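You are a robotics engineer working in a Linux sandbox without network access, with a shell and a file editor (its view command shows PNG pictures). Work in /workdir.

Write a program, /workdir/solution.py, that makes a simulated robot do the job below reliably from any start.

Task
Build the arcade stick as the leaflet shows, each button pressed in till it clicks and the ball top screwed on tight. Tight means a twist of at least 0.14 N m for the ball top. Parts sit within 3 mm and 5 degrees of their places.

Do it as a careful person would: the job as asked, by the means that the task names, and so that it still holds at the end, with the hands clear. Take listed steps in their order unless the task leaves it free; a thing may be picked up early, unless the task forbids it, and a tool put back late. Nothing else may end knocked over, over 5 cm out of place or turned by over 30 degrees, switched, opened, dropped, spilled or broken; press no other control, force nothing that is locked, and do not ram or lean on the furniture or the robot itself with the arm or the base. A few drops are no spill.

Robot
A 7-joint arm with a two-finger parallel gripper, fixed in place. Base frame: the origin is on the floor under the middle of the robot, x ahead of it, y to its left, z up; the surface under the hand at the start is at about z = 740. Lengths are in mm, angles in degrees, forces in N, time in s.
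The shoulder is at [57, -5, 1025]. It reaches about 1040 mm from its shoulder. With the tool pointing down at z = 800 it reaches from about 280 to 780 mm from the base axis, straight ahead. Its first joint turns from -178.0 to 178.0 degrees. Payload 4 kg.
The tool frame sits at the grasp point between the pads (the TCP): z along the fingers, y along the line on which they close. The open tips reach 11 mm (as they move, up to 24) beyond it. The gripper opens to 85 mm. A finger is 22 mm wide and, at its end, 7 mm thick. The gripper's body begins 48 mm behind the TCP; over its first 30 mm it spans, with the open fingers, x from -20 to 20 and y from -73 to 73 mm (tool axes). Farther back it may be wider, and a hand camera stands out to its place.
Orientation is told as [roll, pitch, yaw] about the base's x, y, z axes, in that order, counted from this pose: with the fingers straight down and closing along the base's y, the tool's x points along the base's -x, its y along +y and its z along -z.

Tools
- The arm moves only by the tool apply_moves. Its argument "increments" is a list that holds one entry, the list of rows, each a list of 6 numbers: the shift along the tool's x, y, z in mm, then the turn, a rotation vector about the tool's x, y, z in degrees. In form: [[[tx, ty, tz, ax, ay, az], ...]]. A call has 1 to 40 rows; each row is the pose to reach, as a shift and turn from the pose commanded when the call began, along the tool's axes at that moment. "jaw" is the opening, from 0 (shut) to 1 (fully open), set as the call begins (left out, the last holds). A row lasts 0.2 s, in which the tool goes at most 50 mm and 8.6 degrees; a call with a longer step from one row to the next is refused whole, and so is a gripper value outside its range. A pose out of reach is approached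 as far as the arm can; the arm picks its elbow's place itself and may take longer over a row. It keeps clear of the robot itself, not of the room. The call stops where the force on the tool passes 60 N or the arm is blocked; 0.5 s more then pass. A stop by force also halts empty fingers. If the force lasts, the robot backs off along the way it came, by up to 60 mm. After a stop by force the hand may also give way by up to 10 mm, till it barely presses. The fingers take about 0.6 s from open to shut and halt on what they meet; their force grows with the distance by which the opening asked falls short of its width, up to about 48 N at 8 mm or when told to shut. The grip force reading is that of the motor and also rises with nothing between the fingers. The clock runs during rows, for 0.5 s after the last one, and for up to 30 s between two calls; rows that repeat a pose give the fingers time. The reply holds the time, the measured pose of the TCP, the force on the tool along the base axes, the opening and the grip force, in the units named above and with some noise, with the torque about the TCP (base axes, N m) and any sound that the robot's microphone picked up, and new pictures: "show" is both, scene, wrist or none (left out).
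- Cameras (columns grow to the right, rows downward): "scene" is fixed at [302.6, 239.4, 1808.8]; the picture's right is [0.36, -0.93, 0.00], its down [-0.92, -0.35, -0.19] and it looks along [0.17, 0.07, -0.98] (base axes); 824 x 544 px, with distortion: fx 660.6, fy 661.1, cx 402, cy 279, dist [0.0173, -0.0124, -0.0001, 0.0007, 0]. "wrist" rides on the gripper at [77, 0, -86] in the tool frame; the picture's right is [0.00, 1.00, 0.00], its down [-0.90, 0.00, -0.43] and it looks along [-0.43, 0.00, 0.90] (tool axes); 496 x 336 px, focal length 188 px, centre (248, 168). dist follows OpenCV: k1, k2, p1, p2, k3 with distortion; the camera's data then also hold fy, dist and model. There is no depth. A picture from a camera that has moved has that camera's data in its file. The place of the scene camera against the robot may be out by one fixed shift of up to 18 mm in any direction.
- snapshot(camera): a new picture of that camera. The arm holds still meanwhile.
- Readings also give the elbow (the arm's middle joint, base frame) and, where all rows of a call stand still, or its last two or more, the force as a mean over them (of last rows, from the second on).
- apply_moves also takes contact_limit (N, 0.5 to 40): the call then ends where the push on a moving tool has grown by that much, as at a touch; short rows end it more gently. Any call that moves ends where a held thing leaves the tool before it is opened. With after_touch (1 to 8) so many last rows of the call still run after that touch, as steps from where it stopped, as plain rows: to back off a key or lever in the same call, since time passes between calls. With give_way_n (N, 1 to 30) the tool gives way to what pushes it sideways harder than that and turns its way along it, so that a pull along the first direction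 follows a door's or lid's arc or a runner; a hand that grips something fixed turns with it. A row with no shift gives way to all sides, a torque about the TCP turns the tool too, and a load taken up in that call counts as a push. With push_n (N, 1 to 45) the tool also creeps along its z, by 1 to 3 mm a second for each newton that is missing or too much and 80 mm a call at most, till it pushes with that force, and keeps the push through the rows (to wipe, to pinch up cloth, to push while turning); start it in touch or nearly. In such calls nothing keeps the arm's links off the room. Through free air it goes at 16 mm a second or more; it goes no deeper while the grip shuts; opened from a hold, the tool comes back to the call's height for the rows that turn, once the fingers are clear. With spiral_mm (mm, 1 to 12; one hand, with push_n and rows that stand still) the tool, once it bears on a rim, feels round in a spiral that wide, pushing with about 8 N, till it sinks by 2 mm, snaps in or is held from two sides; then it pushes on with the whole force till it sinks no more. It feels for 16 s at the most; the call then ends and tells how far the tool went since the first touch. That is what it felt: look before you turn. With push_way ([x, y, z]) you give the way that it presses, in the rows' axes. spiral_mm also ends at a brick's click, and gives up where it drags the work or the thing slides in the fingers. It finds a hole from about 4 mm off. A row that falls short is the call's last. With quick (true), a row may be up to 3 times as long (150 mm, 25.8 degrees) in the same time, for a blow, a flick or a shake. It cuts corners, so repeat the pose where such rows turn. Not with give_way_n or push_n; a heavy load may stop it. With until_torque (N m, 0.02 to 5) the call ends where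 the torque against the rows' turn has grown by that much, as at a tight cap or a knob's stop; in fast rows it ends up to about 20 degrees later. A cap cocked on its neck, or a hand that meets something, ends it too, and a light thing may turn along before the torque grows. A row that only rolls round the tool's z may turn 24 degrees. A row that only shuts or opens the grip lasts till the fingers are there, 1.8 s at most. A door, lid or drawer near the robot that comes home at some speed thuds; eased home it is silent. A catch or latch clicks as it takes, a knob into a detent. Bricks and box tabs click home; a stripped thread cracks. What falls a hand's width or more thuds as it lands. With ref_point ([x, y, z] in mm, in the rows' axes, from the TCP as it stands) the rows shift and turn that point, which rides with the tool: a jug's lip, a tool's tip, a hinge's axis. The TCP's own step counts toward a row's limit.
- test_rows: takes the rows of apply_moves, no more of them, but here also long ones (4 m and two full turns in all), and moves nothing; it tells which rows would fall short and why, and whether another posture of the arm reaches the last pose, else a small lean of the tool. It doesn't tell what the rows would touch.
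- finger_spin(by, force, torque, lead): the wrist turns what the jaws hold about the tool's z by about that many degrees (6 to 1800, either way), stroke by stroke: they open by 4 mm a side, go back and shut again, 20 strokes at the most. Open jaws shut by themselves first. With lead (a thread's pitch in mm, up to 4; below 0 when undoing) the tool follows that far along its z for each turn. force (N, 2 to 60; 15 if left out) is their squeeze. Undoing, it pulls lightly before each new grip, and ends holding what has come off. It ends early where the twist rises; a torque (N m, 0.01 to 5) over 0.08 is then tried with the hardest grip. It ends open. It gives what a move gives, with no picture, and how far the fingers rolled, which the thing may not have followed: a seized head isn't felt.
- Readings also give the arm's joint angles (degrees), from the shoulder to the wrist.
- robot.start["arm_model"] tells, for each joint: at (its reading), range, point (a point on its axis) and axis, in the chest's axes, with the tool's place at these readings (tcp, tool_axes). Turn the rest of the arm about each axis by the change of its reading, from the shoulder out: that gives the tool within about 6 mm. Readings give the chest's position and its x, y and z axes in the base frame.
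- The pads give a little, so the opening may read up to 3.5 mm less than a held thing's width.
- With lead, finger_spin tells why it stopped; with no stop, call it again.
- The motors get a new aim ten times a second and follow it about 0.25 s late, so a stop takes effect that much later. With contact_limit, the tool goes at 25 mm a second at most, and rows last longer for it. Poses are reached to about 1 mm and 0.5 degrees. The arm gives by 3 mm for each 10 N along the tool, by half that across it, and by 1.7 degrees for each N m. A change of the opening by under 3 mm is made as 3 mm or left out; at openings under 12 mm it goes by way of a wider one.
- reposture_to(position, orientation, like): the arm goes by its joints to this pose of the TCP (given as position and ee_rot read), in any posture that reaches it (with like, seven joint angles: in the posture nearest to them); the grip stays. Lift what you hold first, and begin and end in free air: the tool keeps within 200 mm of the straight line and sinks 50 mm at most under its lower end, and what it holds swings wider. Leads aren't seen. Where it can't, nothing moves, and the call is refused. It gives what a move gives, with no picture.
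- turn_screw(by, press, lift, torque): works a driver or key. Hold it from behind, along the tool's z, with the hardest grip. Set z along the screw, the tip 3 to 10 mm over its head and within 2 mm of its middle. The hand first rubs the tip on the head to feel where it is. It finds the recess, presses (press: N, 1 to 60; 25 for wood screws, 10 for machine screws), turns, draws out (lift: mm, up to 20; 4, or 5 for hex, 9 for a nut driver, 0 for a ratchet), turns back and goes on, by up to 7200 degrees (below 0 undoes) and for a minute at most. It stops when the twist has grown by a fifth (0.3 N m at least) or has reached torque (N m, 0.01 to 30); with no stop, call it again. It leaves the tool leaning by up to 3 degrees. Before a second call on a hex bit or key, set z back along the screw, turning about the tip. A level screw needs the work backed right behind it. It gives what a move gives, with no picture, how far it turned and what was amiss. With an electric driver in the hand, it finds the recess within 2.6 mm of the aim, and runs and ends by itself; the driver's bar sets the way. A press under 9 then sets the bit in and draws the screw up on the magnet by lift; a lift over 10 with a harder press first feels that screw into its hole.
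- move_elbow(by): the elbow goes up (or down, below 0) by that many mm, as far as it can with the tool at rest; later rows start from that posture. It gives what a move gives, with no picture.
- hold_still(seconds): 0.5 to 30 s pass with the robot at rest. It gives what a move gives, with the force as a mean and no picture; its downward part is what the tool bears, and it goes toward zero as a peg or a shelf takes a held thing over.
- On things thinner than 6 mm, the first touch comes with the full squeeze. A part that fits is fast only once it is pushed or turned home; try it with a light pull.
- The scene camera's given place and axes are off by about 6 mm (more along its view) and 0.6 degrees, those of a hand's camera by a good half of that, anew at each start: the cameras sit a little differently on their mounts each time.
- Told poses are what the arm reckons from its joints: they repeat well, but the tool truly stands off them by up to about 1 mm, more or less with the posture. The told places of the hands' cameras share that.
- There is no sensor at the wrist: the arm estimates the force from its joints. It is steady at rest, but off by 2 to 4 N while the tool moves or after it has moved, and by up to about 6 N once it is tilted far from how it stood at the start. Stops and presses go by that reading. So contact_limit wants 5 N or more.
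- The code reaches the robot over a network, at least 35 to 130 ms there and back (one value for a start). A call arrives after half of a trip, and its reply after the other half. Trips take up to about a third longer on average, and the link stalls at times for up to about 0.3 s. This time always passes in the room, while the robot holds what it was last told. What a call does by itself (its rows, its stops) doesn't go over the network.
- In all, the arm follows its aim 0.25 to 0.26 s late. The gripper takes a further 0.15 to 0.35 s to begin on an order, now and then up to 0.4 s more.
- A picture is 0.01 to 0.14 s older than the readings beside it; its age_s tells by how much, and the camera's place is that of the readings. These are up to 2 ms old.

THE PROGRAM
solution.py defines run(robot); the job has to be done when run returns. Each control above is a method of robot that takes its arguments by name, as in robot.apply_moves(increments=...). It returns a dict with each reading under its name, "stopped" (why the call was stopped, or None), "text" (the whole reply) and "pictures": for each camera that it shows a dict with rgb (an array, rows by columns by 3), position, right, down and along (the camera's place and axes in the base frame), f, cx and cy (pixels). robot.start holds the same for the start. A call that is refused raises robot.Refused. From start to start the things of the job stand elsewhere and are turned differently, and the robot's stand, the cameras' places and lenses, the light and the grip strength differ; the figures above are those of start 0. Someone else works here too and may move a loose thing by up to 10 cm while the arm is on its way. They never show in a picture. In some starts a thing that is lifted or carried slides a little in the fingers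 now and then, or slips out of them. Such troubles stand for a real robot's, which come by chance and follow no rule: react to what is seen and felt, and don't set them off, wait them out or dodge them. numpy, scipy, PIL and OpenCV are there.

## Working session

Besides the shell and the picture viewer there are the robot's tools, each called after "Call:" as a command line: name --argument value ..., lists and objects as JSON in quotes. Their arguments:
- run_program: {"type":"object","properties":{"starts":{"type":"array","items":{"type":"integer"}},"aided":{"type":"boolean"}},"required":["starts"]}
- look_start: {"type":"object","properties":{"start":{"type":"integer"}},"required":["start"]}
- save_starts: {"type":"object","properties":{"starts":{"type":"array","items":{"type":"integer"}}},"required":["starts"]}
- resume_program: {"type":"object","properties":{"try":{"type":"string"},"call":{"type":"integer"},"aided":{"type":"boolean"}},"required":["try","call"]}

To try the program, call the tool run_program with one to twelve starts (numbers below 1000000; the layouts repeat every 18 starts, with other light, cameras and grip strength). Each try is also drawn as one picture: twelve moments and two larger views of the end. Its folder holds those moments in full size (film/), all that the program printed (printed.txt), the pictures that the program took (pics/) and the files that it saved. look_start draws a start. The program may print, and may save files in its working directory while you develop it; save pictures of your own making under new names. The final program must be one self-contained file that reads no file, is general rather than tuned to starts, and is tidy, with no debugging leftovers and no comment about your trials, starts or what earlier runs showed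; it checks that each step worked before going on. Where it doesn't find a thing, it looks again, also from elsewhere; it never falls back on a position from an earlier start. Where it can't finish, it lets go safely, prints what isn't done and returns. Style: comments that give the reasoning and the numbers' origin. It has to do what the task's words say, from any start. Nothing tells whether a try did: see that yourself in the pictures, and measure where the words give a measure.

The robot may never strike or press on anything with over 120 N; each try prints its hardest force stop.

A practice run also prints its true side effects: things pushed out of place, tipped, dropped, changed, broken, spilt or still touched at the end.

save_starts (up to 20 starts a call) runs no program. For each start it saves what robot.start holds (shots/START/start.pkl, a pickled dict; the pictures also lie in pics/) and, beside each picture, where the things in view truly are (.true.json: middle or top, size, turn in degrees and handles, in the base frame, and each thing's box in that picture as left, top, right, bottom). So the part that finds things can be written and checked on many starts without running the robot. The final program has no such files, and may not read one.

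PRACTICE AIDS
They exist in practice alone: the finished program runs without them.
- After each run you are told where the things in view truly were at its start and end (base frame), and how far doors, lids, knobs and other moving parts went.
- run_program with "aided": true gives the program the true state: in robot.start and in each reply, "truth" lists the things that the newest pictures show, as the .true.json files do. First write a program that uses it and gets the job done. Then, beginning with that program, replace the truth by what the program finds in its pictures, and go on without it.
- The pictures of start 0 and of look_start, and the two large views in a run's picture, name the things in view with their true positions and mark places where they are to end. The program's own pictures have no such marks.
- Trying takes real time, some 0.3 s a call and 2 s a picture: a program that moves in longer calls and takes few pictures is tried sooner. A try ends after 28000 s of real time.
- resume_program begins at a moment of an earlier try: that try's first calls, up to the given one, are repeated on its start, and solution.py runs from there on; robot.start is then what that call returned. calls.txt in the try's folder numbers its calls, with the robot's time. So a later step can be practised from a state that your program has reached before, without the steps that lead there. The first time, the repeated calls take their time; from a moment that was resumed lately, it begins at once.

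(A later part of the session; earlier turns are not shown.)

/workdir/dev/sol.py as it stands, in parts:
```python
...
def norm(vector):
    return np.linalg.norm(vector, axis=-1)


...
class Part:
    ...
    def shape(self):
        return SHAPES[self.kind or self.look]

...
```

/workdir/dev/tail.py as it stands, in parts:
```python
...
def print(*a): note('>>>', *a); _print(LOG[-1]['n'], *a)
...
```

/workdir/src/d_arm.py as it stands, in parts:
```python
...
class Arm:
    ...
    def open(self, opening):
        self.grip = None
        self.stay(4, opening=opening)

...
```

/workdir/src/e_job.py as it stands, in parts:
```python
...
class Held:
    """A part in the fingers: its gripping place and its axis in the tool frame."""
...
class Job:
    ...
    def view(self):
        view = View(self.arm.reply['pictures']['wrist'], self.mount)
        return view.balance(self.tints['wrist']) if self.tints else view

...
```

```bash
cd /workdir; cat > dev/sum.sh <<'E'
#!/bin/sh
for d in "$@"; do echo "== $d"; grep -E 'LINE_UP|>>>|TRACK_CASE None' $d/log.txt | sed -E 's/LINE_UP Held.kind=//; s/, at=.*HELD//; s/TRUE//' | cut -c1-150; done
E
sh dev/sum.sh runs/013_start*; grep -n -A16 'GRIP sleeve' runs/013_start11/log.txt | cut -c1-240
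```

```text
== runs/013_start1
'white' [473.7 560.3 825.3]  white button d=[ 1.3 -0.3 -6.3] tilt 0 yaw 5.0
'white' [532.3 511.7 824.8]  white button d=[-0.3  0.3 -5.8] tilt 1 yaw -140.0
'white' [528.3 515.7 823.9]  white button d=[ 0.7 -0.7 -5.9] tilt 1 yaw 52.0
'red' [412.7 519.5 824.2]  red button d=[ 0.3  0.5 -5.2] tilt 0 yaw -131.0
'yellow' [435.9 525.8 823.5]  yellow button d=[ 0.1  0.2 -5.5] tilt 0 yaw 4.0
'green' [496.7 475.1 823.4]  green button d=[ 0.3 -0.1 -5.4] tilt 0 yaw -5.0
'blue' [517.9 443.3 825. ]  blue button d=[ 0.1  0.7 -6. ] tilt 1 yaw 161.0
'green' [382.3 489.7 823.5]  green button d=[ 0.7  0.3 -5.5] tilt 0 yaw -91.0
'blue' [405.8 492.9 824.2]  blue button d=[ 0.2  0.1 -6.2] tilt 0 yaw -154.0
'red' [433.  468.9 824.3]  red button d=[-0.   0.1 -5.3] tilt 0 yaw -106.0
'yellow' [482.  412.9 824. ]  yellow button d=[ 0.   0.1 -6. ] tilt 0 yaw 29.0
'sleeve' [343.4 565.8 861.9]  shaft sleeve d=[ 0.6  0.2 -5.9] tilt 0 yaw 28.0
'washer' [344.9 565.4 842.1]  dust washer d=[0.1 0.6 0.9] tilt 0 yaw -59.0
'ball' [344.9 564.6 858.4]  ball top d=[0.1 0.4 1.6] tilt 0 yaw 30.0
>>> The arcade stick is built.
== runs/013_start11
'white' [414.7 402.7 824.6]  white button d=[ 0.3  0.3 -6.6] tilt 0 yaw 84.0
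'white' [431.3 400.8 826.1]  white button d=[ 0.7  0.2 -6.1] tilt 1 yaw 87.0
'white' [487.6 343.6 825. ]  white button d=[-0.6  0.4 -6. ] tilt 1 yaw -45.0
'red' [342.9 378.5 824.3]  red button d=[ 0.1 -0.5 -6.3] tilt 0 yaw 111.0
'yellow' [366.8 384.5 824.1]  yellow button d=[-0.8  0.5 -6.1] tilt 0 yaw -113.0
'green' [394.7 364.5 824.7]  green button d=[-0.7  0.5 -6.7] tilt 0 yaw -7.0
'blue' [442.8 301.6 824.4]  blue button d=[ 0.2 -0.6 -6.4] tilt 0 yaw 42.0
'green' [313.7 348.1 823.6]  green button d=[-1.7 -1.1 -5.6] tilt 4 yaw -132.0
'blue' [336.2 352.9 823.9]  blue button d=[-0.2  0.1 -5.9] tilt 3 yaw -20.0
'red' [412.4 320.2 824.5]  red button d=[ 0.6 -0.2 -8.5] tilt 1 yaw 153.0
'yellow' [410.9 321.8 823.4]  yellow button d=[ 0.1  1.2 -6.4] tilt 0 yaw 114.0
'sleeve' [275.8 423.  861.8]  shaft sleeve d=[ 0.2  1.  -5.8] tilt 0 yaw 178.0
'washer' [278.2 421.5 841.8]  dust washer d=[-0.2 -0.5  0.2] tilt 0 yaw -16.0
'washer' [278.1 422.2 842.4]  dust washer d=[-0.1 -0.2  0.6] tilt 14 yaw -15.0
>>> )
== runs/013_start14
'white' [446.4 439.5 821.9]  white button d=[ 0.6  0.5 -3.9] tilt 0 yaw 105.0
'white' [498.8 406.8 821.6]  white button d=[ 0.2  1.2 -3.6] tilt 1 yaw 63.0
'white' [493.6 409.5 823.1]  white button d=[ 0.4 -0.5 -4.1] tilt 0 yaw 91.0
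'red' [376.3 414.6 821.8]  red button d=[-0.3  0.4 -3.8] tilt 0 yaw -97.0
'yellow' [401.3 418.5 822.9]  yellow button d=[-0.3  0.5 -3.9] tilt 0 yaw 125.0
'green' [431.9 404.3 823.2]  green button d=[-0.9  0.7 -4.2] tilt 0 yaw 14.0
'blue' [482.7 337.3 822.8]  blue button d=[ 0.3  0.7 -3.8] tilt 0 yaw 172.0
'green' [345.6 385.2 822. ]  green button d=[-0.6 -0.2 -4. ] tilt 0 yaw -142.0
'blue' [372.9 384.3 823.2]  blue button d=[-0.9 -0.3 -4.2] tilt 0 yaw -132.0
'red' [398.3 361.4 822. ]  red button d=[ 0.7 -0.4 -4. ] tilt 1 yaw -141.0
'yellow' [446.3 307.6 822.9]  yellow button d=[ 0.7 -0.6 -3.9] tilt 0 yaw -63.0
'sleeve' [309.7 457.7 859.1]  shaft sleeve d=[ 0.3  0.3 -5.1] tilt 0 yaw 0.0
'washer' [309.3 458.7 840.5]  dust washer d=[0.7 0.3 2.5] tilt 0 yaw -72.0
>>> )
== runs/013_start3
'white' [380.4 359.6 823.3]  white button d=[ 0.6  0.4 -6.3] tilt 0 yaw -36.0
'white' [380.3 381.  823.9]  white button d=[-0.3  0.  -4.9] tilt 0 yaw 86.0
'white' [353.7 411.3 824.4]  white button d=[ 0.3 -0.3 -5.4] tilt 0 yaw 56.0
'red' [456.  372.1 824.3]  red button d=[-0.  -0.1 -5.3] tilt 0 yaw -82.0
'yellow' [414.9 409.7 824.2]  yellow button d=[ 0.1  0.3 -5.2] tilt 0 yaw 65.0
'green' [425.1 416.3 823.7]  green button d=[-0.1 -0.3 -5.7] tilt 0 yaw -164.0
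'blue' [401.8 447.4 824.1]  blue button d=[ 0.2  0.6 -5.1] tilt 0 yaw 95.0
'green' [485.6 401.1 823. ]  green button d=[ 0.4 -0.1 -5. ] tilt 0 yaw -48.0
'blue' [447.3 435.1 824.8]  blue button d=[ 0.7 -0.1 -5.8] tilt 0 yaw -4.0
'red' [447.3 440.7 824.3]  red button d=[-0.3  0.3 -5.3] tilt 0 yaw 12.0
'yellow' [429.1 474.  823.4]  yellow button d=[-0.1 -0.  -5.4] tilt 0 yaw 10.0
'sleeve' [517.4 323.2 861.5]  shaft sleeve d=[-0.4 -0.2 -5.5] tilt 0 yaw -77.0
'washer' [518.1 323.  843.3]  dust washer d=[-0.1 -1.   1.7] tilt 1 yaw -69.0
'ball' [515.2 324.4 856.3]  ball top d=[-0.2 -0.4  1.7] tilt 1 yaw -72.0
>>> The arcade stick is built.
277:GRIP sleeve r 547 [60.  0.  0.]
278-  213 480.2 mount_ring/put_in/line_up/travel [275.8, 423.3, 883.5] F [-0.6, -0.7, -0.6] w 12.9 q [-18, 94, 12, 54, -13]  
279-TRACK_CASE [360.8 388.2 791.6 -45.3] [-0.  -0.1  0.   0. ] [([360.0, 388.0, 784.0], -45.0)]
280-LINE_UP Held(kind='sleeve', at=array([-0.2, -0. , 21.7]), axis=array([ 0.,  0., -1.])) [-1.6  0.5  0.2] HELD [275.8 423.  861.8] TRUE shaft sleeve d=[ 0.2  1.  -5.8] tilt 0 yaw 178.0
281-  214 481.5 mount_ring/put_in/travel [286.9, 445.1, 877.9] F [-0.8, -0.8, 0.9] w 12.9 q [-17, 90, 13, 55, -12]  
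282-  215 485.2 mount_ring/put_in/feel/go [286.8, 445.3, 835.2] F [-2.9, -0.8, 1.7] w 12.9 q [-16, 92, 14, 50, -14]  
283-  216 487.0 mount_ring/let_go/open/stay [287.5, 445.6, 835.1] F [0.4, 1.3, 1.0] w 22.4 q [-16, 92, 14, 50, -14]  
284-  217 488.1 mount_ring/let_go/rise/go [287.5, 445.0, 866.1] F [0.1, 0.9, 0.6] w 22.4 q [-17, 90, 13, 54, -13]  
285-  218 488.9 mount_ring/rise/go [287.4, 446.0, 886.1] F [-0.1, 0.3, 0.7] w 22.4 q [-17, 89, 13, 57, -12]  
286-  219 491.6 locate/examine/look_at/travel [214.1, 685.4, 830.5] F [1.4, -0.2, 0.7] w 85.1 q [-17, 28, 16, 84, -4]  
287-FIT_PART washer [217.6 685.4 761.6] [0. 0. 1.] views 1 misfit 0.19 lead inf TRUE dust washer d=[-0.6 -0.4  0.4] tilt 0 yaw -6.0
288-  220 495.2 mount_ring/fetch/grip/travel [217.8, 685.1, 826.2] F [0.8, -0.1, 0.8] w 70.3 q [-17, 28, 16, 83, -4]  
289-REFIT_PLACE washer [217.7 685.4 761.6] TRUE dust washer d=[-0.7 -0.4  0.4] tilt 0 yaw -6.0
290-  221 497.0 mount_ring/fetch/grip/go [217.8, 685.3, 815.6] F [-0.1, 0.2, 0.2] w 50.5 q [-17, 30, 16, 81, -5]  
291-  222 500.1 fetch/grip/feel/go [217.9, 685.7, 780.6] F [0.0, -0.1, 1.3] w 50.5 q [-17, 32, 16, 77, -5]  
292-  223 502.1 mount_ring/fetch/grip/stay [217.8, 685.7, 781.5] F [-0.1, 0.2, 1.7] w 37.6 q [-17, 32, 16, 77, -5]  
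293-  224 503.0 fetch/grip/rise/go [218.0, 685.6, 800.9] F [-0.1, 0.3, 0.2] w 37.6 q [-17, 31, 16, 80, -5]  
```

```bash
cd /workdir; grep -A25 'BALL_AXIS' runs/013_start1/log.txt | tail -n 26| cut -c1-260; grep -A25 'BALL_AXIS' runs/013_start3/log.txt | tail -n 26 | cut -c1-260; grep -E 'FIND_THREAD|BALL_AXIS' runs/013_start1[14]/log.txt
```

```text
BALL_AXIS az 0 tilt 0 TRUE ball top d=[0.5 0.7 1.5] tilt 0 yaw 50.0
  273 595.6 mount_ball/fetch/grip/travel [169.7, 630.7, 817.1] F [-0.5, 0.1, -0.2] w 70.7 q [-23, 56, 22, 68, -11]  
REFIT_PLACE ball [169.1 630.5 755.5] TRUE ball top d=[0.9 0.5 1.5] tilt 0 yaw 50.0
  274 597.1 mount_ball/fetch/grip/go [168.9, 631.2, 806.5] F [0.7, -0.4, 0.0] w 48.8 q [-23, 57, 22, 66, -12]  
  275 600.1 fetch/grip/feel/go [169.3, 630.4, 771.5] F [-0.5, 0.6, -0.6] w 48.8 q [-22, 58, 22, 63, -12]  
  276 602.1 mount_ball/fetch/grip/stay [169.1, 630.7, 772.3] F [0.3, 0.3, 2.3] w 34.8 q [-24, 58, 23, 64, -13]  
  277 603.0 fetch/grip/rise/go [169.0, 630.8, 791.1] F [-0.8, 0.8, -1.2] w 34.8 q [-24, 57, 23, 66, -12]  
GRIP ball r 640 [-0.  0.  0.]
  278 605.7 mount_ball/put_in/line_up/travel [345.0, 564.7, 875.2] F [0.3, 0.4, -1.5] w 34.8 q [-21, 55, 18, 74, -12]  
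TRACK_CASE [430.8 530.1 791.  -45. ] [-0.1  0.1  0.   0. ] [([431.0, 531.0, 784.0], -45.0)]
LINE_UP Held(kind='ball', at=array([-0.1,  0. , 16.8]), axis=array([-0., -0., -1.])) [-3.2 -0.1 -0.1] HELD [344.9 564.6 858.4] TRUE ball top d=[0.1 0.4 1.6] tilt 0 yaw 30.0
  279 606.9 mount_ball/put_in/travel [357.5, 586.4, 867.6] F [0.3, -0.4, -1.7] w 34.8 q [-20, 46, 18, 77, -11]  
  280 608.5 mount_ball/put_in/feel/go [357.1, 586.7, 857.5] F [-0.4, -0.6, 5.7] w 34.8 q [-20, 47, 18, 76, -11]  
  281 672.8 mount_ball [356.9, 586.5, 856.1] F [0.2, 0.6, -0.1] w 49.2 q [20, 50, -18, 74, -155]  {'fingers rolled': 880.0}
  282 733.0 mount_ball [357.4, 587.5, 856.0] F [0.5, 0.0, -0.6] w 49.6 q [24, 49, -21, 76, -164]  {'fingers rolled': 730.0}
  283 797.8 mount_ball [357.1, 587.6, 855.2] F [0.3, 0.5, -0.2] w 50.7 q [-10, 49, 10, 73, -4] the twist at the wrist rose to the torque asked for {'fingers rolled': 540.0}
  284 799.0 mount_ball/rise/go [357.1, 587.4, 900.2] F [0.2, 1.0, -0.2] w 50.7 q [-10, 45, 10, 79, -3]  
  285 800.0 rise/go [357.0, 588.1, 941.0] F [-0.4, -0.7, -0.8] w 50.7 q [-10, 40, 9, 86, -2]  
>>> The arcade stick is built.
BALL_AXIS az 0 tilt 0 TRUE ball top d=[ 0.2 -1.   1.7] tilt 0 yaw -38.0
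  251 586.3 mount_ball/fetch/grip/travel [254.9, 385.6, 817.0] F [0.4, -0.7, -1.6] w 69.9 q [-21, 107, 19, 40, -17]  
REFIT_PLACE ball [254.7 385.8 755.3] TRUE ball top d=[ 0.3 -0.8  1.7] tilt 0 yaw -38.0
  252 587.9 mount_ball/fetch/grip/go [255.3, 385.6, 806.4] F [0.1, -0.8, -0.4] w 48.7 q [-20, 107, 20, 39, -18]  
  253 590.9 fetch/grip/feel/go [254.2, 385.7, 771.6] F [-1.0, -0.5, 0.3] w 48.7 q [-18, 109, 21, 33, -20]  
  254 593.1 mount_ball/fetch/grip/stay [254.8, 385.8, 772.1] F [-0.9, -0.7, 2.6] w 34.0 q [-18, 108, 21, 34, -19]  
  255 593.9 fetch/grip/rise/go [254.5, 385.0, 791.6] F [-0.6, 0.5, -0.4] w 34.0 q [-19, 108, 20, 36, -18]  
GRIP ball r 432 [-0.  0.  0.]
  256 597.2 mount_ball/put_in/line_up/travel [515.3, 324.4, 873.1] F [-0.4, 0.3, -0.6] w 34.0 q [-13, 76, 10, 62, -12]  
TRACK_CASE [468.9 401.5 790.8 129. ] [-0.2 -0.1  0.  -0. ] [([470.0, 401.0, 784.0], 129.0)]
LINE_UP Held(kind='ball', at=array([ 0. , -0. , 16.8]), axis=array([-0.,  0., -1.])) [-5.5  0.1 -0.1] HELD [515.2 324.4 856.3] TRUE ball top d=[-0.2 -0.4  1.7] tilt 1 yaw -72.0
  257 598.9 mount_ball/put_in/travel [535.7, 337.0, 866.4] F [-0.7, -0.9, -0.7] w 34.0 q [-12, 71, 10, 63, -12]  
  258 601.0 mount_ball/put_in/feel/go [536.7, 337.2, 857.3] F [-1.1, -1.0, 0.1] w 34.0 q [-12, 71, 10, 63, -12] stopped in row 5: the force on the tool changed by as much as was aske 
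  259 666.8 mount_ball [537.0, 337.4, 855.7] F [-0.2, -0.5, 0.1] w 48.7 q [36, 72, -29, 66, -166]  {'fingers rolled': 900.0}
  260 727.3 mount_ball [536.8, 336.9, 854.8] F [-0.1, -1.0, -2.2] w 48.7 q [36, 73, -30, 66, -164]  {'fingers rolled': 720.0}
  261 784.3 mount_ball [536.9, 336.6, 853.8] F [-0.8, -1.0, 0.1] w 48.7 q [20, 72, -18, 63, -107] the twist at the wrist rose to the torque asked for {'fingers rolled': 502.0}
  262 785.5 mount_ball/rise/go [536.8, 336.2, 899.2] F [-0.9, 0.1, -0.5] w 48.7 q [21, 69, -17, 69, -108]  
  263 786.5 rise/go [536.6, 336.5, 938.7] F [0.7, -0.1, -1.3] w 48.7 q [22, 65, -16, 75, -109]  
>>> The arcade stick is built.
runs/013_start11/log.txt:FIND_THREAD az -50 el 18 0.65
runs/013_start11/log.txt:FIND_THREAD az 45 el 83 0.19
runs/013_start11/log.txt:FIND_THREAD az 155 el 43 0.15
runs/013_start11/log.txt:FIND_THREAD az -103 el 58 0.15
runs/013_start11/log.txt:BALL_AXIS az 130 tilt 108 TRUE ball top d=[-1.3  0.7 -0.1] tilt 104 yaw 36.0
runs/013_start14/log.txt:FIND_THREAD az -61 el 71 0.18
runs/013_start14/log.txt:FIND_THREAD az 11 el 68 0.19
runs/013_start14/log.txt:FIND_THREAD az 133 el 19 0.60
runs/013_start14/log.txt:FIND_THREAD az 134 el 15 0.29
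runs/013_start14/log.txt:BALL_AXIS az -47 tilt 109 TRUE ball top d=[0.3 0.5 2. ] tilt 104 yaw -175.0
```

```bash
cd /workdir; sed -n 262,320p runs/013_start11/log.txt | cut -c1-240; python - <<'E'
import pickle
L=pickle.load(open('runs/013_start11/log.pkl','rb'))
for d in L:
    if d.get('truth') and d['n']>205:
        print(d['n'], [(t['name'],t['centre'],t['tilt'], 'box' in t) for t in d['truth'] if 'sleeve' in t['name'] or 'washer' in t['name']])
E
```

```text
  200 449.1 mount_button/press/travel [410.6, 295.7, 847.8] F [-1.5, 1.3, 1.7] w 38.4 q [23, 101, -17, 48, -114]  
  201 450.7 mount_button/press/stay [410.5, 295.7, 847.9] F [-1.5, 1.0, 1.5] w 0.0 q [23, 101, -17, 48, -114]  
  202 453.4 mount_button/press/feel/go [410.5, 296.0, 825.0] F [-1.2, 0.3, 3.0] w 0.0 q [22, 102, -19, 44, -113] stopped in row 10: the force on the tool changed by as much as was ask 
  203 454.9 mount_button/press/push/stay [410.6, 296.1, 824.6] F [-6.3, -4.2, 26.6] w 0.0 q [22, 102, -19, 44, -112]  
  204 456.3 mount_button/press/push/stay [410.0, 296.1, 823.8] F [-8.8, -5.5, 34.0] w 0.0 q [22, 103, -19, 44, -112]  {'heard': 'snap'}
  205 457.6 mount_button/press/rise/go [410.2, 295.9, 862.3] F [-0.3, 0.6, 1.1] w 0.0 q [24, 100, -17, 50, -114]  
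  206 462.4 locate/examine/look_at/travel [227.3, 522.5, 860.2] F [0.5, 0.4, 1.6] w 85.1 q [-19, 79, 15, 60, -11]  
  207 463.8 locate/examine/look_at/travel [227.8, 522.1, 830.7] F [0.0, -0.5, 1.1] w 85.1 q [-18, 82, 16, 55, -12]  
FIT_PART sleeve [233.1 518.5 759.6] [0. 0. 1.] views 1 misfit 0.30 lead 0.61 TRUE shaft sleeve d=[-1.1 -0.5 -6.6] tilt 0 yaw -111.0
  208 468.8 mount_ring/fetch/grip/travel [232.9, 517.9, 826.4] F [0.1, -1.4, 1.5] w 69.9 q [-33, 81, 29, 58, 39]  
REFIT_PLACE sleeve [233.2 518.5 759.6] TRUE shaft sleeve d=[-1.2 -0.5 -6.6] tilt 0 yaw -111.0
  209 470.4 mount_ring/fetch/grip/go [233.1, 518.0, 816.0] F [-0.4, -0.1, 0.7] w 27.4 q [-32, 82, 30, 56, 38]  
  210 473.4 fetch/grip/feel/go [233.5, 518.9, 781.3] F [0.6, 0.2, 1.5] w 27.4 q [-31, 83, 31, 52, 37]  
  211 475.4 mount_ring/fetch/grip/stay [233.4, 518.8, 781.3] F [0.4, -0.1, 1.4] w 12.9 q [-31, 84, 31, 52, 37]  
  212 476.3 fetch/grip/rise/go [233.1, 519.4, 801.7] F [1.2, -0.4, 0.9] w 12.9 q [-32, 83, 30, 54, 38]  
GRIP sleeve r 547 [60.  0.  0.]
  213 480.2 mount_ring/put_in/line_up/travel [275.8, 423.3, 883.5] F [-0.6, -0.7, -0.6] w 12.9 q [-18, 94, 12, 54, -13]  
TRACK_CASE [360.8 388.2 791.6 -45.3] [-0.  -0.1  0.   0. ] [([360.0, 388.0, 784.0], -45.0)]
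LINE_UP Held(kind='sleeve', at=array([-0.2, -0. , 21.7]), axis=array([ 0.,  0., -1.])) [-1.6  0.5  0.2] HELD [275.8 423.  861.8] TRUE shaft sleeve d=[ 0.2  1.  -5.8] tilt 0 yaw 178.0
  214 481.5 mount_ring/put_in/travel [286.9, 445.1, 877.9] F [-0.8, -0.8, 0.9] w 12.9 q [-17, 90, 13, 55, -12]  
  215 485.2 mount_ring/put_in/feel/go [286.8, 445.3, 835.2] F [-2.9, -0.8, 1.7] w 12.9 q [-16, 92, 14, 50, -14]  
  216 487.0 mount_ring/let_go/open/stay [287.5, 445.6, 835.1] F [0.4, 1.3, 1.0] w 22.4 q [-16, 92, 14, 50, -14]  
  217 488.1 mount_ring/let_go/rise/go [287.5, 445.0, 866.1] F [0.1, 0.9, 0.6] w 22.4 q [-17, 90, 13, 54, -13]  
  218 488.9 mount_ring/rise/go [287.4, 446.0, 886.1] F [-0.1, 0.3, 0.7] w 22.4 q [-17, 89, 13, 57, -12]  
  219 491.6 locate/examine/look_at/travel [214.1, 685.4, 830.5] F [1.4, -0.2, 0.7] w 85.1 q [-17, 28, 16, 84, -4]  
FIT_PART washer [217.6 685.4 761.6] [0. 0. 1.] views 1 misfit 0.19 lead inf TRUE dust washer d=[-0.6 -0.4  0.4] tilt 0 yaw -6.0
  220 495.2 mount_ring/fetch/grip/travel [217.8, 685.1, 826.2] F [0.8, -0.1, 0.8] w 70.3 q [-17, 28, 16, 83, -4]  
REFIT_PLACE washer [217.7 685.4 761.6] TRUE dust washer d=[-0.7 -0.4  0.4] tilt 0 yaw -6.0
  221 497.0 mount_ring/fetch/grip/go [217.8, 685.3, 815.6] F [-0.1, 0.2, 0.2] w 50.5 q [-17, 30, 16, 81, -5]  
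  222 500.1 fetch/grip/feel/go [217.9, 685.7, 780.6] F [0.0, -0.1, 1.3] w 50.5 q [-17, 32, 16, 77, -5]  
  223 502.1 mount_ring/fetch/grip/stay [217.8, 685.7, 781.5] F [-0.1, 0.2, 1.7] w 37.6 q [-17, 32, 16, 77, -5]  
  224 503.0 fetch/grip/rise/go [218.0, 685.6, 800.9] F [-0.1, 0.3, 0.2] w 37.6 q [-17, 31, 16, 80, -5]  
GRIP washer r 703 [0. 0. 0.]
  225 506.9 mount_ring/put_in/line_up/travel [278.3, 421.7, 861.7] F [1.1, 0.4, 0.5] w 37.6 q [-19, 96, 14, 51, -8]  
TRACK_CASE [361.  388.1 791.6 -45.4] [ 0.2 -0.   0.  -0.1] [([360.0, 388.0, 784.0], -45.0)]
LINE_UP Held(kind='washer', at=array([-0.3, -0. , 19.9]), axis=array([ 0.,  0., -1.])) [4.2 0.2 0.1] HELD [278.2 421.5 841.8] TRUE dust washer d=[-0.2 -0.5  0.2] tilt 0 yaw -16.0
  226 508.9 mount_ring/put_in/travel [288.5, 445.6, 855.7] F [1.1, 1.1, 1.1] w 37.6 q [-19, 91, 15, 52, -8]  
  227 511.3 mount_ring/put_in/feel/go [289.1, 445.9, 838.3] F [1.4, -0.1, 1.7] w 37.6 q [-18, 92, 15, 50, -8] stopped in row 9: the force on the tool changed by as much as was aske 
  228 518.3 mount_ring/put_in/push/stay [285.6, 446.4, 832.0] F [-0.1, 0.1, 1.9] w 37.6 q [-18, 92, 16, 49, -10] stopped in row 4: it sank and bears again, or is held from two sides;  {'the tool went since the first touch': [-3.4, 0.6, -6.2
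  229 519.7 mount_ring/put_in/go [286.2, 446.3, 866.3] F [0.4, -0.3, 0.6] w 37.6 q [-18, 90, 15, 54, -9]  
  230 521.4 mount_ring/put_in/line_up/travel [278.1, 422.6, 862.3] F [0.5, -0.1, 1.0] w 37.6 q [-19, 96, 15, 51, -8]  
TRACK_CASE [360.5 387.9 791.6 -45.4] [-0.5 -0.2  0.   0. ] [([360.0, 388.0, 784.0], -45.0)]
LINE_UP Held(kind='washer', at=array([-0.3, -0. , 19.9]), axis=array([ 0.,  0., -1.])) [4.2 0.2 0.1] HELD [278.1 422.2 842.4] TRUE dust washer d=[-0.1 -0.2  0.6] tilt 14 yaw -15.0
  231 523.3 mount_ring/put_in/travel [287.8, 445.0, 856.8] F [-0.4, 0.0, 2.3] w 37.2 q [-19, 91, 14, 53, -8]  
  232 526.5 mount_ring/put_in/feel/go [287.4, 445.1, 817.8] F [-0.1, 0.1, 1.0] w 37.2 q [-17, 93, 16, 47, -10]  
  233 528.4 mount_ring/let_go/open/stay [287.9, 446.1, 818.0] F [-0.8, -0.1, 1.1] w 46.7 q [-17, 93, 16, 47, -10]  
  234 529.4 mount_ring/let_go/rise/go [288.0, 445.5, 847.9] F [-0.8, 0.0, 0.7] w 46.7 q [-18, 92, 15, 51, -9]  
  235 530.2 mount_ring/rise/go [287.6, 445.3, 867.6] F [-0.6, 0.1, 0.5] w 46.7 q [-19, 90, 14, 54, -8]  
  236 534.6 locate/examine/look_at/travel [126.0, 757.0, 828.8] F [0.8, 0.2, 1.3] w 84.7 q [-19, 18, 18, 81, -3]  
FIT_PART ball [130.  764.5 756.1] [0. 0. 1.] views 1 misfit 0.18 lead 0.11 TRUE ball top d=[-1.   0.5 -0.1] tilt 104 yaw 31.0
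  237 537.6 locate/examine/look_at/travel [129.3, 755.2, 825.1] F [0.8, 0.5, 1.1] w 84.7 q [-13, 20, 12, 79, -62]  
FIT_PART ball [129.9 764.5 756.1] [0. 0. 1.] views 2 misfit 0.19 lead 0.16 TRUE ball top d=[-0.9  0.5 -0.1] tilt 104 yaw 31.0
  238 542.5 locate/examine/look_at/travel [129.7, 754.8, 825.4] F [0.4, 0.3, 0.8] w 84.7 q [-22, 20, 22, 79, 56]  
FIT_PART ball [129.9 764.5 756.1] [0. 0. 1.] views 3 misfit 0.20 lead 0.19 TRUE ball top d=[-0.9  0.5 -0.1] tilt 104 yaw 31.0
  239 546.7 fetch/set_aside/grip/travel [130.2, 761.7, 817.5] F [0.4, 0.1, 0.3] w 69.9 q [-19, 24, 19, 75, -4]  
REFIT_PLACE ball [129.9 764.3 756.1] TRUE ball top d=[-0.9  0.7 -0.1] tilt 104 yaw 31.0
  240 548.3 fetch/set_aside/grip/go [130.0, 761.6, 807.0] F [-0.1, -0.7, 1.7] w 48.6 q [-19, 27, 19, 72, -5]  
  241 551.3 set_aside/grip/feel/go [129.9, 761.5, 771.2] F [-0.9, 0.3, 0.4] w 48.6 q [-18, 27, 19, 69, -4]  
  242 553.4 fetch/set_aside/grip/stay [130.2, 761.6, 772.0] F [-0.9, 0.2, 0.4] w 33.8 q [-18, 27, 19, 69, -4]  
206 [('shaft sleeve', [232.0, 518.0, 753.0], 0, False), ('dust washer', [217.0, 685.0, 762.0], 0, False)]
207 [('shaft sleeve', [232.0, 518.0, 753.0], 0, False), ('dust washer', [217.0, 685.0, 762.0], 0, False)]
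208 [('shaft sleeve', [232.0, 518.0, 753.0], 0, False), ('dust washer', [217.0, 685.0, 762.0], 0, False)]
209 [('shaft sleeve', [232.0, 518.0, 753.0], 0, False), ('dust washer', [217.0, 685.0, 762.0], 0, False)]
210 [('shaft sleeve', [232.0, 518.0, 753.0], 0, False), ('dust washer', [217.0, 685.0, 762.0], 0, False)]
211 [('shaft sleeve', [233.0, 519.0, 753.0], 0, False), ('dust washer', [217.0, 685.0, 762.0], 0, False)]
212 [('shaft sleeve', [233.0, 520.0, 774.0], 0, False), ('dust washer', [217.0, 685.0, 762.0], 0, False)]
213 [('shaft sleeve', [276.0, 424.0, 856.0], 0, False), ('dust washer', [217.0, 685.0, 762.0], 0, False)]
214 [('shaft sleeve', [287.0, 446.0, 850.0], 0, False), ('dust washer', [217.0, 685.0, 762.0], 0, False)]
215 [('shaft sleeve', [287.0, 445.0, 807.0], 0, False), ('dust washer', [217.0, 685.0, 762.0], 0, False)]
216 [('shaft sleeve', [287.0, 445.0, 805.0], 0, False), ('dust washer', [217.0, 685.0, 762.0], 0, False)]
217 [('shaft sleeve', [287.0, 445.0, 805.0], 0, False), ('dust washer', [217.0, 685.0, 762.0], 0, False)]
218 [('shaft sleeve', [287.0, 445.0, 805.0], 0, False), ('dust washer', [217.0, 685.0, 762.0], 0, False)]
219 [('shaft sleeve', [287.0, 445.0, 805.0], 0, False), ('dust washer', [217.0, 685.0, 762.0], 0, False)]
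220 [('shaft sleeve', [287.0, 445.0, 805.0], 0, False), ('dust washer', [217.0, 685.0, 762.0], 0, False)]
221 [('shaft sleeve', [287.0, 445.0, 805.0], 0, False), ('dust washer', [217.0, 685.0, 762.0], 0, False)]
222 [('shaft sleeve', [287.0, 445.0, 805.0], 0, False), ('dust washer', [217.0, 685.0, 762.0], 0, False)]
223 [('shaft sleeve', [287.0, 445.0, 805.0], 0, False), ('dust washer', [218.0, 685.0, 762.0], 0, False)]
224 [('shaft sleeve', [287.0, 445.0, 805.0], 0, False), ('dust washer', [218.0, 684.0, 781.0], 0, False)]
225 [('shaft sleeve', [287.0, 445.0, 805.0], 0, False), ('dust washer', [278.0, 421.0, 842.0], 0, False)]
226 [('shaft sleeve', [287.0, 445.0, 805.0], 0, False), ('dust washer', [288.0, 445.0, 836.0], 0, False)]
227 [('shaft sleeve', [287.0, 445.0, 805.0], 0, False), ('dust washer', [289.0, 445.0, 819.0], 0, False)]
228 [('shaft sleeve', [287.0, 445.0, 805.0], 1, False), ('dust washer', [286.0, 446.0, 813.0], 1, False)]
229 [('shaft sleeve', [287.0, 445.0, 839.0], 1, False), ('dust washer', [286.0, 445.0, 847.0], 1, False)]
230 [('shaft sleeve', [280.0, 423.0, 835.0], 14, False), ('dust washer', [278.0, 422.0, 843.0], 14, False)]
231 [('shaft sleeve', [275.0, 403.0, 798.0], 90, False), ('dust washer', [287.0, 444.0, 838.0], 0, False)]
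232 [('shaft sleeve', [275.0, 403.0, 798.0], 90, False), ('dust washer', [287.0, 444.0, 799.0], 1, False)]
233 [('shaft sleeve', [275.0, 403.0, 798.0], 90, False), ('dust washer', [287.0, 445.0, 793.0], 0, False)]
234 [('shaft sleeve', [275.0, 403.0, 798.0], 90, False), ('dust washer', [287.0, 445.0, 793.0], 0, False)]
235 [('shaft sleeve', [275.0, 403.0, 798.0], 90, False), ('dust washer', [287.0, 445.0, 793.0], 0, False)]
236 [('shaft sleeve', [275.0, 403.0, 798.0], 90, False), ('dust washer', [287.0, 445.0, 793.0], 0, False)]
237 [('shaft sleeve', [275.0, 403.0, 798.0], 90, False), ('dust washer', [287.0, 445.0, 793.0], 0, False)]
238 [('shaft sleeve', [275.0, 403.0, 798.0], 90, False), ('dust washer', [287.0, 445.0, 793.0], 0, False)]
239 [('shaft sleeve', [275.0, 403.0, 798.0], 90, False), ('dust washer', [287.0, 445.0, 793.0], 0, False)]
240 [('shaft sleeve', [275.0, 403.0, 798.0], 90, False), ('dust washer', [287.0, 445.0, 793.0], 0, False)]
241 [('shaft sleeve', [275.0, 403.0, 798.0], 90, False), ('dust washer', [287.0, 445.0, 793.0], 0, False)]
242 [('shaft sleeve', [275.0, 403.0, 798.0], 90, False), ('dust washer', [287.0, 445.0, 793.0], 0, False)]
243 [('shaft sleeve', [275.0, 403.0, 798.0], 90, False), ('dust washer', [287.0, 445.0, 793.0], 0, False)]
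244 [('shaft sleeve', [275.0, 403.0, 798.0], 90, False), ('dust washer', [287.0, 445.0, 793.0], 0, False)]
245 [('shaft sleeve', [275.0, 403.0, 798.0], 90, False), ('dust washer', [287.0, 445.0, 793.0], 0, False)]
246 [('shaft sleeve', [275.0, 403.0, 798.0], 90, False), ('dust washer', [287.0, 445.0, 793.0], 0, False)]
247 [('shaft sleeve', [275.0, 403.0, 798.0], 90, False), ('dust washer', [287.0, 445.0, 793.0], 0, False)]
248 [('shaft sleeve', [275.0, 403.0, 798.0], 90, False), ('dust washer', [287.0, 445.0, 793.0], 0, False)]
249 [('shaft sleeve', [275.0, 403.0, 798.0], 90, False), ('dust washer', [287.0, 445.0, 793.0], 0, False)]
250 [('shaft sleeve', [275.0, 403.0, 798.0], 90, False), ('dust washer', [287.0, 445.0, 793.0], 0, False)]
251 [('shaft sleeve', [275.0, 403.0, 798.0], 90, False), ('dust washer', [287.0, 445.0, 793.0], 0, False)]
252 [('shaft sleeve', [275.0, 403.0, 798.0], 90, False), ('dust washer', [287.0, 445.0, 793.0], 0, False)]
```

View /workdir/runs/013_start11/film.png

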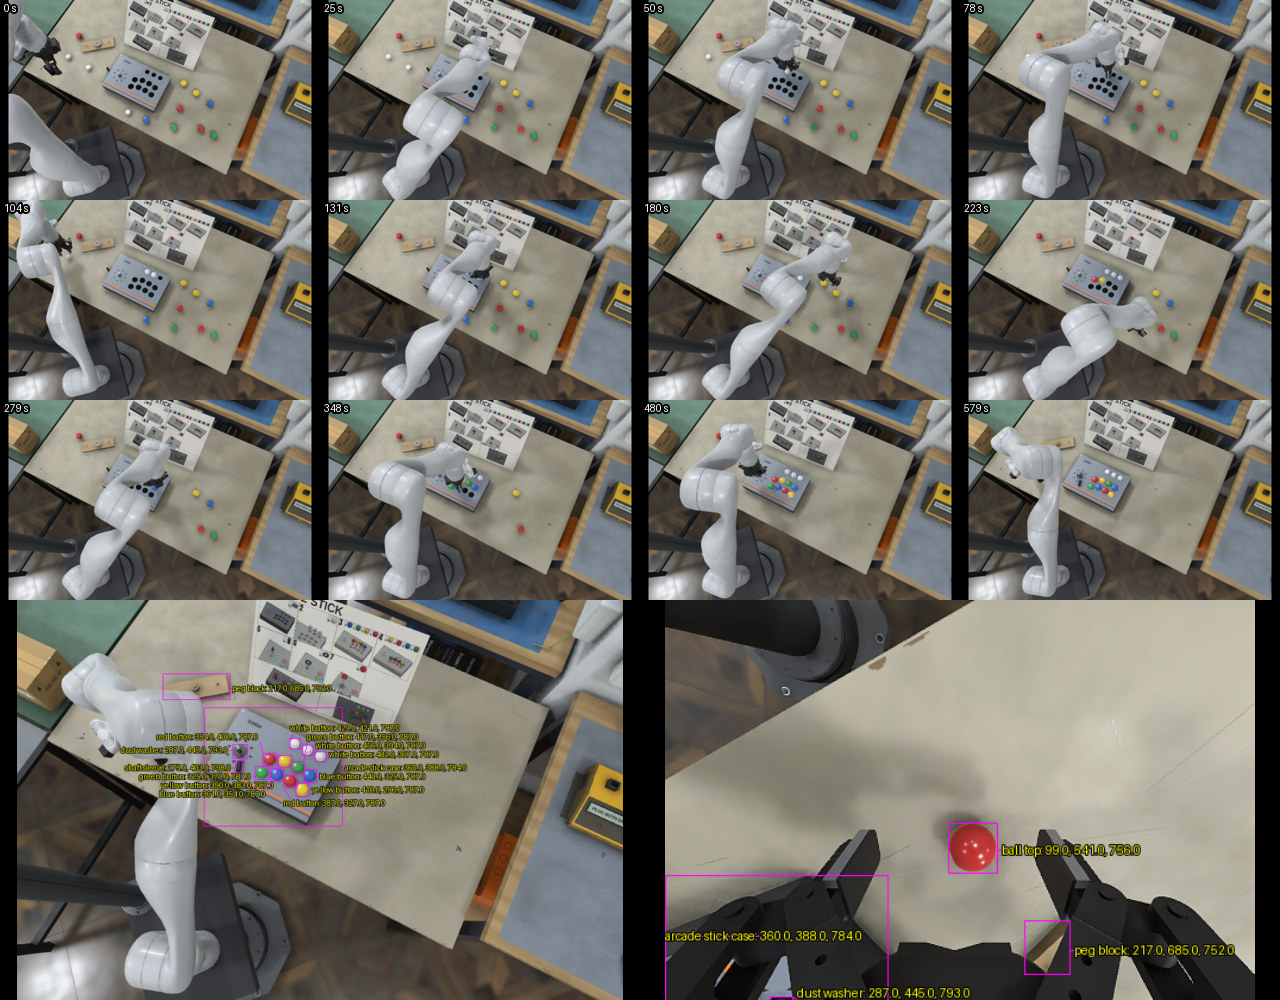

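```bash
cd /workdir; cat > dev/slides.py <<'E'
import sys, pickle, numpy as np
from scipy.spatial.transform import Rotation
np.set_printoptions(precision=1, suppress=True)
D=np.diag([-1.,1,-1])
for run in sys.argv[1:]:
    L=pickle.load(open(run+'/log.pkl','rb')); print('==',run)
    prev=None; cur=None; before=None
    for d in L:
        if 'position' not in d or not d.get('truth'): continue
        T=d['truth']; at=np.array(d['position']); A=Rotation.from_euler('xyz',d['ee_rot'],degrees=True).as_matrix()@D
        if prev:
            for t in T:
                same=[np.linalg.norm(np.array(t['centre'])-p['centre']) for p in prev if p['name']==t['name']]
                if same and min(same)>3 and np.linalg.norm(np.array(t['centre'])-at)>60 and len(same)>=sum(x['name']==t['name'] for x in T): print('  MOVED',d['n'],d['tag'][-40:],t['name'],t['centre'],t['tilt'],round(min(same)),'tcp',at)
        prev=T
        t=min(T,key=lambda t:np.linalg.norm(np.array(t['centre'])-at-20*A[:,2]))
        rel=(np.array(t['centre'])-at)@A
        if d['tag'].endswith('grip/stay'): cur=[t['name'],rel,t['tilt'],d['gripper_width']]; 
        elif cur:
            if 'let_go' in d['tag'] or d['name']=='finger_spin' or 'recover' in d['tag']: cur=None; continue
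            if np.linalg.norm(rel-cur[1])>1.6 or abs(t['tilt']-cur[2])>2:
                print('  ',d['n'],d['tag'][-40:],cur[0],t['name'],'slid',rel-cur[1],'tilt',cur[2],t['tilt'],'w',cur[3],d['gripper_width'],d['stopped'] or ''); cur=[t['name'],rel,t['tilt'],d['gripper_width']]
E
python dev/slides.py runs/013_start*
```

```text
== runs/013_start1
== runs/013_start11
   140 mount_button/put_in/line_up/travel green button green button slid [-1.6 -0.9 -0.1] tilt 2 4 w 33.1 32.7 
   176 mount_button/put_in/line_up/travel red button red button slid [0.9 0.2 2.3] tilt 0 6 w 32.7 32.3 
   177 mount_button/put_in/line_up/travel red button red button slid [ 0.2  0.  -0.8] tilt 6 1 w 32.3 32.3 
   230 mount_ring/put_in/line_up/travel dust washer dust washer slid [ 0.1 -0.3 -0.2] tilt 0 14 w 37.6 37.6 
  MOVED 231 mount_ring/put_in/travel shaft sleeve [275.0, 403.0, 798.0] 90 42 tcp [287.8 445.  856.8]
   231 mount_ring/put_in/travel dust washer dust washer slid [-0.7 -0.3 -0.5] tilt 14 0 w 37.6 37.2 
== runs/013_start14
== runs/013_start3
  MOVED 3 survey/calibrate/look_at/travel arcade stick case [470.0, 402.0, 784.0] 0 40 tcp [461.1 397.4 876.8]
```

```bash
cd /workdir; cat > dev/pics.py <<'E'
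import sys, pickle, numpy as np, cv2
# pics.py out scale cols crop(x0,y0,x1,y1|-) run:n[:cam] ...
out, sc, cols, crop = sys.argv[1], float(sys.argv[2]), int(sys.argv[3]), sys.argv[4]
ims=[]; C={}
for a in sys.argv[5:]:
    p=a.split(':'); run=p[0] if '/' in p[0] else 'runs/'+p[0].replace('_','_start')
    if run not in C: C[run]={d['n']:d for d in pickle.load(open(run+'/log.pkl','rb'))}
    for n in p[1].split(','):
        d=C[run][int(n)]; cam=p[2] if len(p)>2 else list(d['pictures'])[-1]
        im=cv2.imdecode(d['pictures'][cam]['rgb'],1)[...,::-1].copy()
        if crop!='-': x0,y0,x1,y1=map(int,crop.split(',')); im=im[y0:y1,x0:x1]
        im=cv2.resize(im,None,fx=sc,fy=sc,interpolation=cv2.INTER_CUBIC)
        cv2.putText(im,f'{p[0][-10:]}:{n}',(3,14),0,0.45,(0,255,255),1); ims.append(im)
H=max(i.shape[0] for i in ims); W=max(i.shape[1] for i in ims)
S=np.zeros((H*-(-len(ims)//cols),W*cols,3),np.uint8)
for k,i in enumerate(ims): S[k//cols*H:k//cols*H+i.shape[0],k%cols*W:k%cols*W+i.shape[1]]=i
cv2.imwrite(out,S)
E
python dev/pics.py /tmp/a.png 2.5 3 168,110,328,270 013_11:213,225,140,176 013_1:278 013_3:256
```

```text
Traceback (most recent call last):
  File "/workdir/dev/pics.py", line 9, in <module>
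    d=C[run][int(n)]; cam=p[2] if len(p)>2 else list(d['pictures'])[-1]
                                                     ~^^^^^^^^^^^^
KeyError: 'pictures'
```

View /tmp/a.png

```text
The path /tmp/a.png does not exist. Please provide a valid path.
```

```bash
cd /workdir; sed -i "s/d=C\[run\]\[int(n)\]; cam/n=int(n)\n        while 'pictures' not in C[run][n]: n+=1\n        d=C[run][n]; cam/" dev/pics.py; python dev/pics.py /tmp/a.png 2.5 3 168,110,328,270 013_11:213,225,140,176 013_1:278 013_3:256
```

```text
(no output)
```

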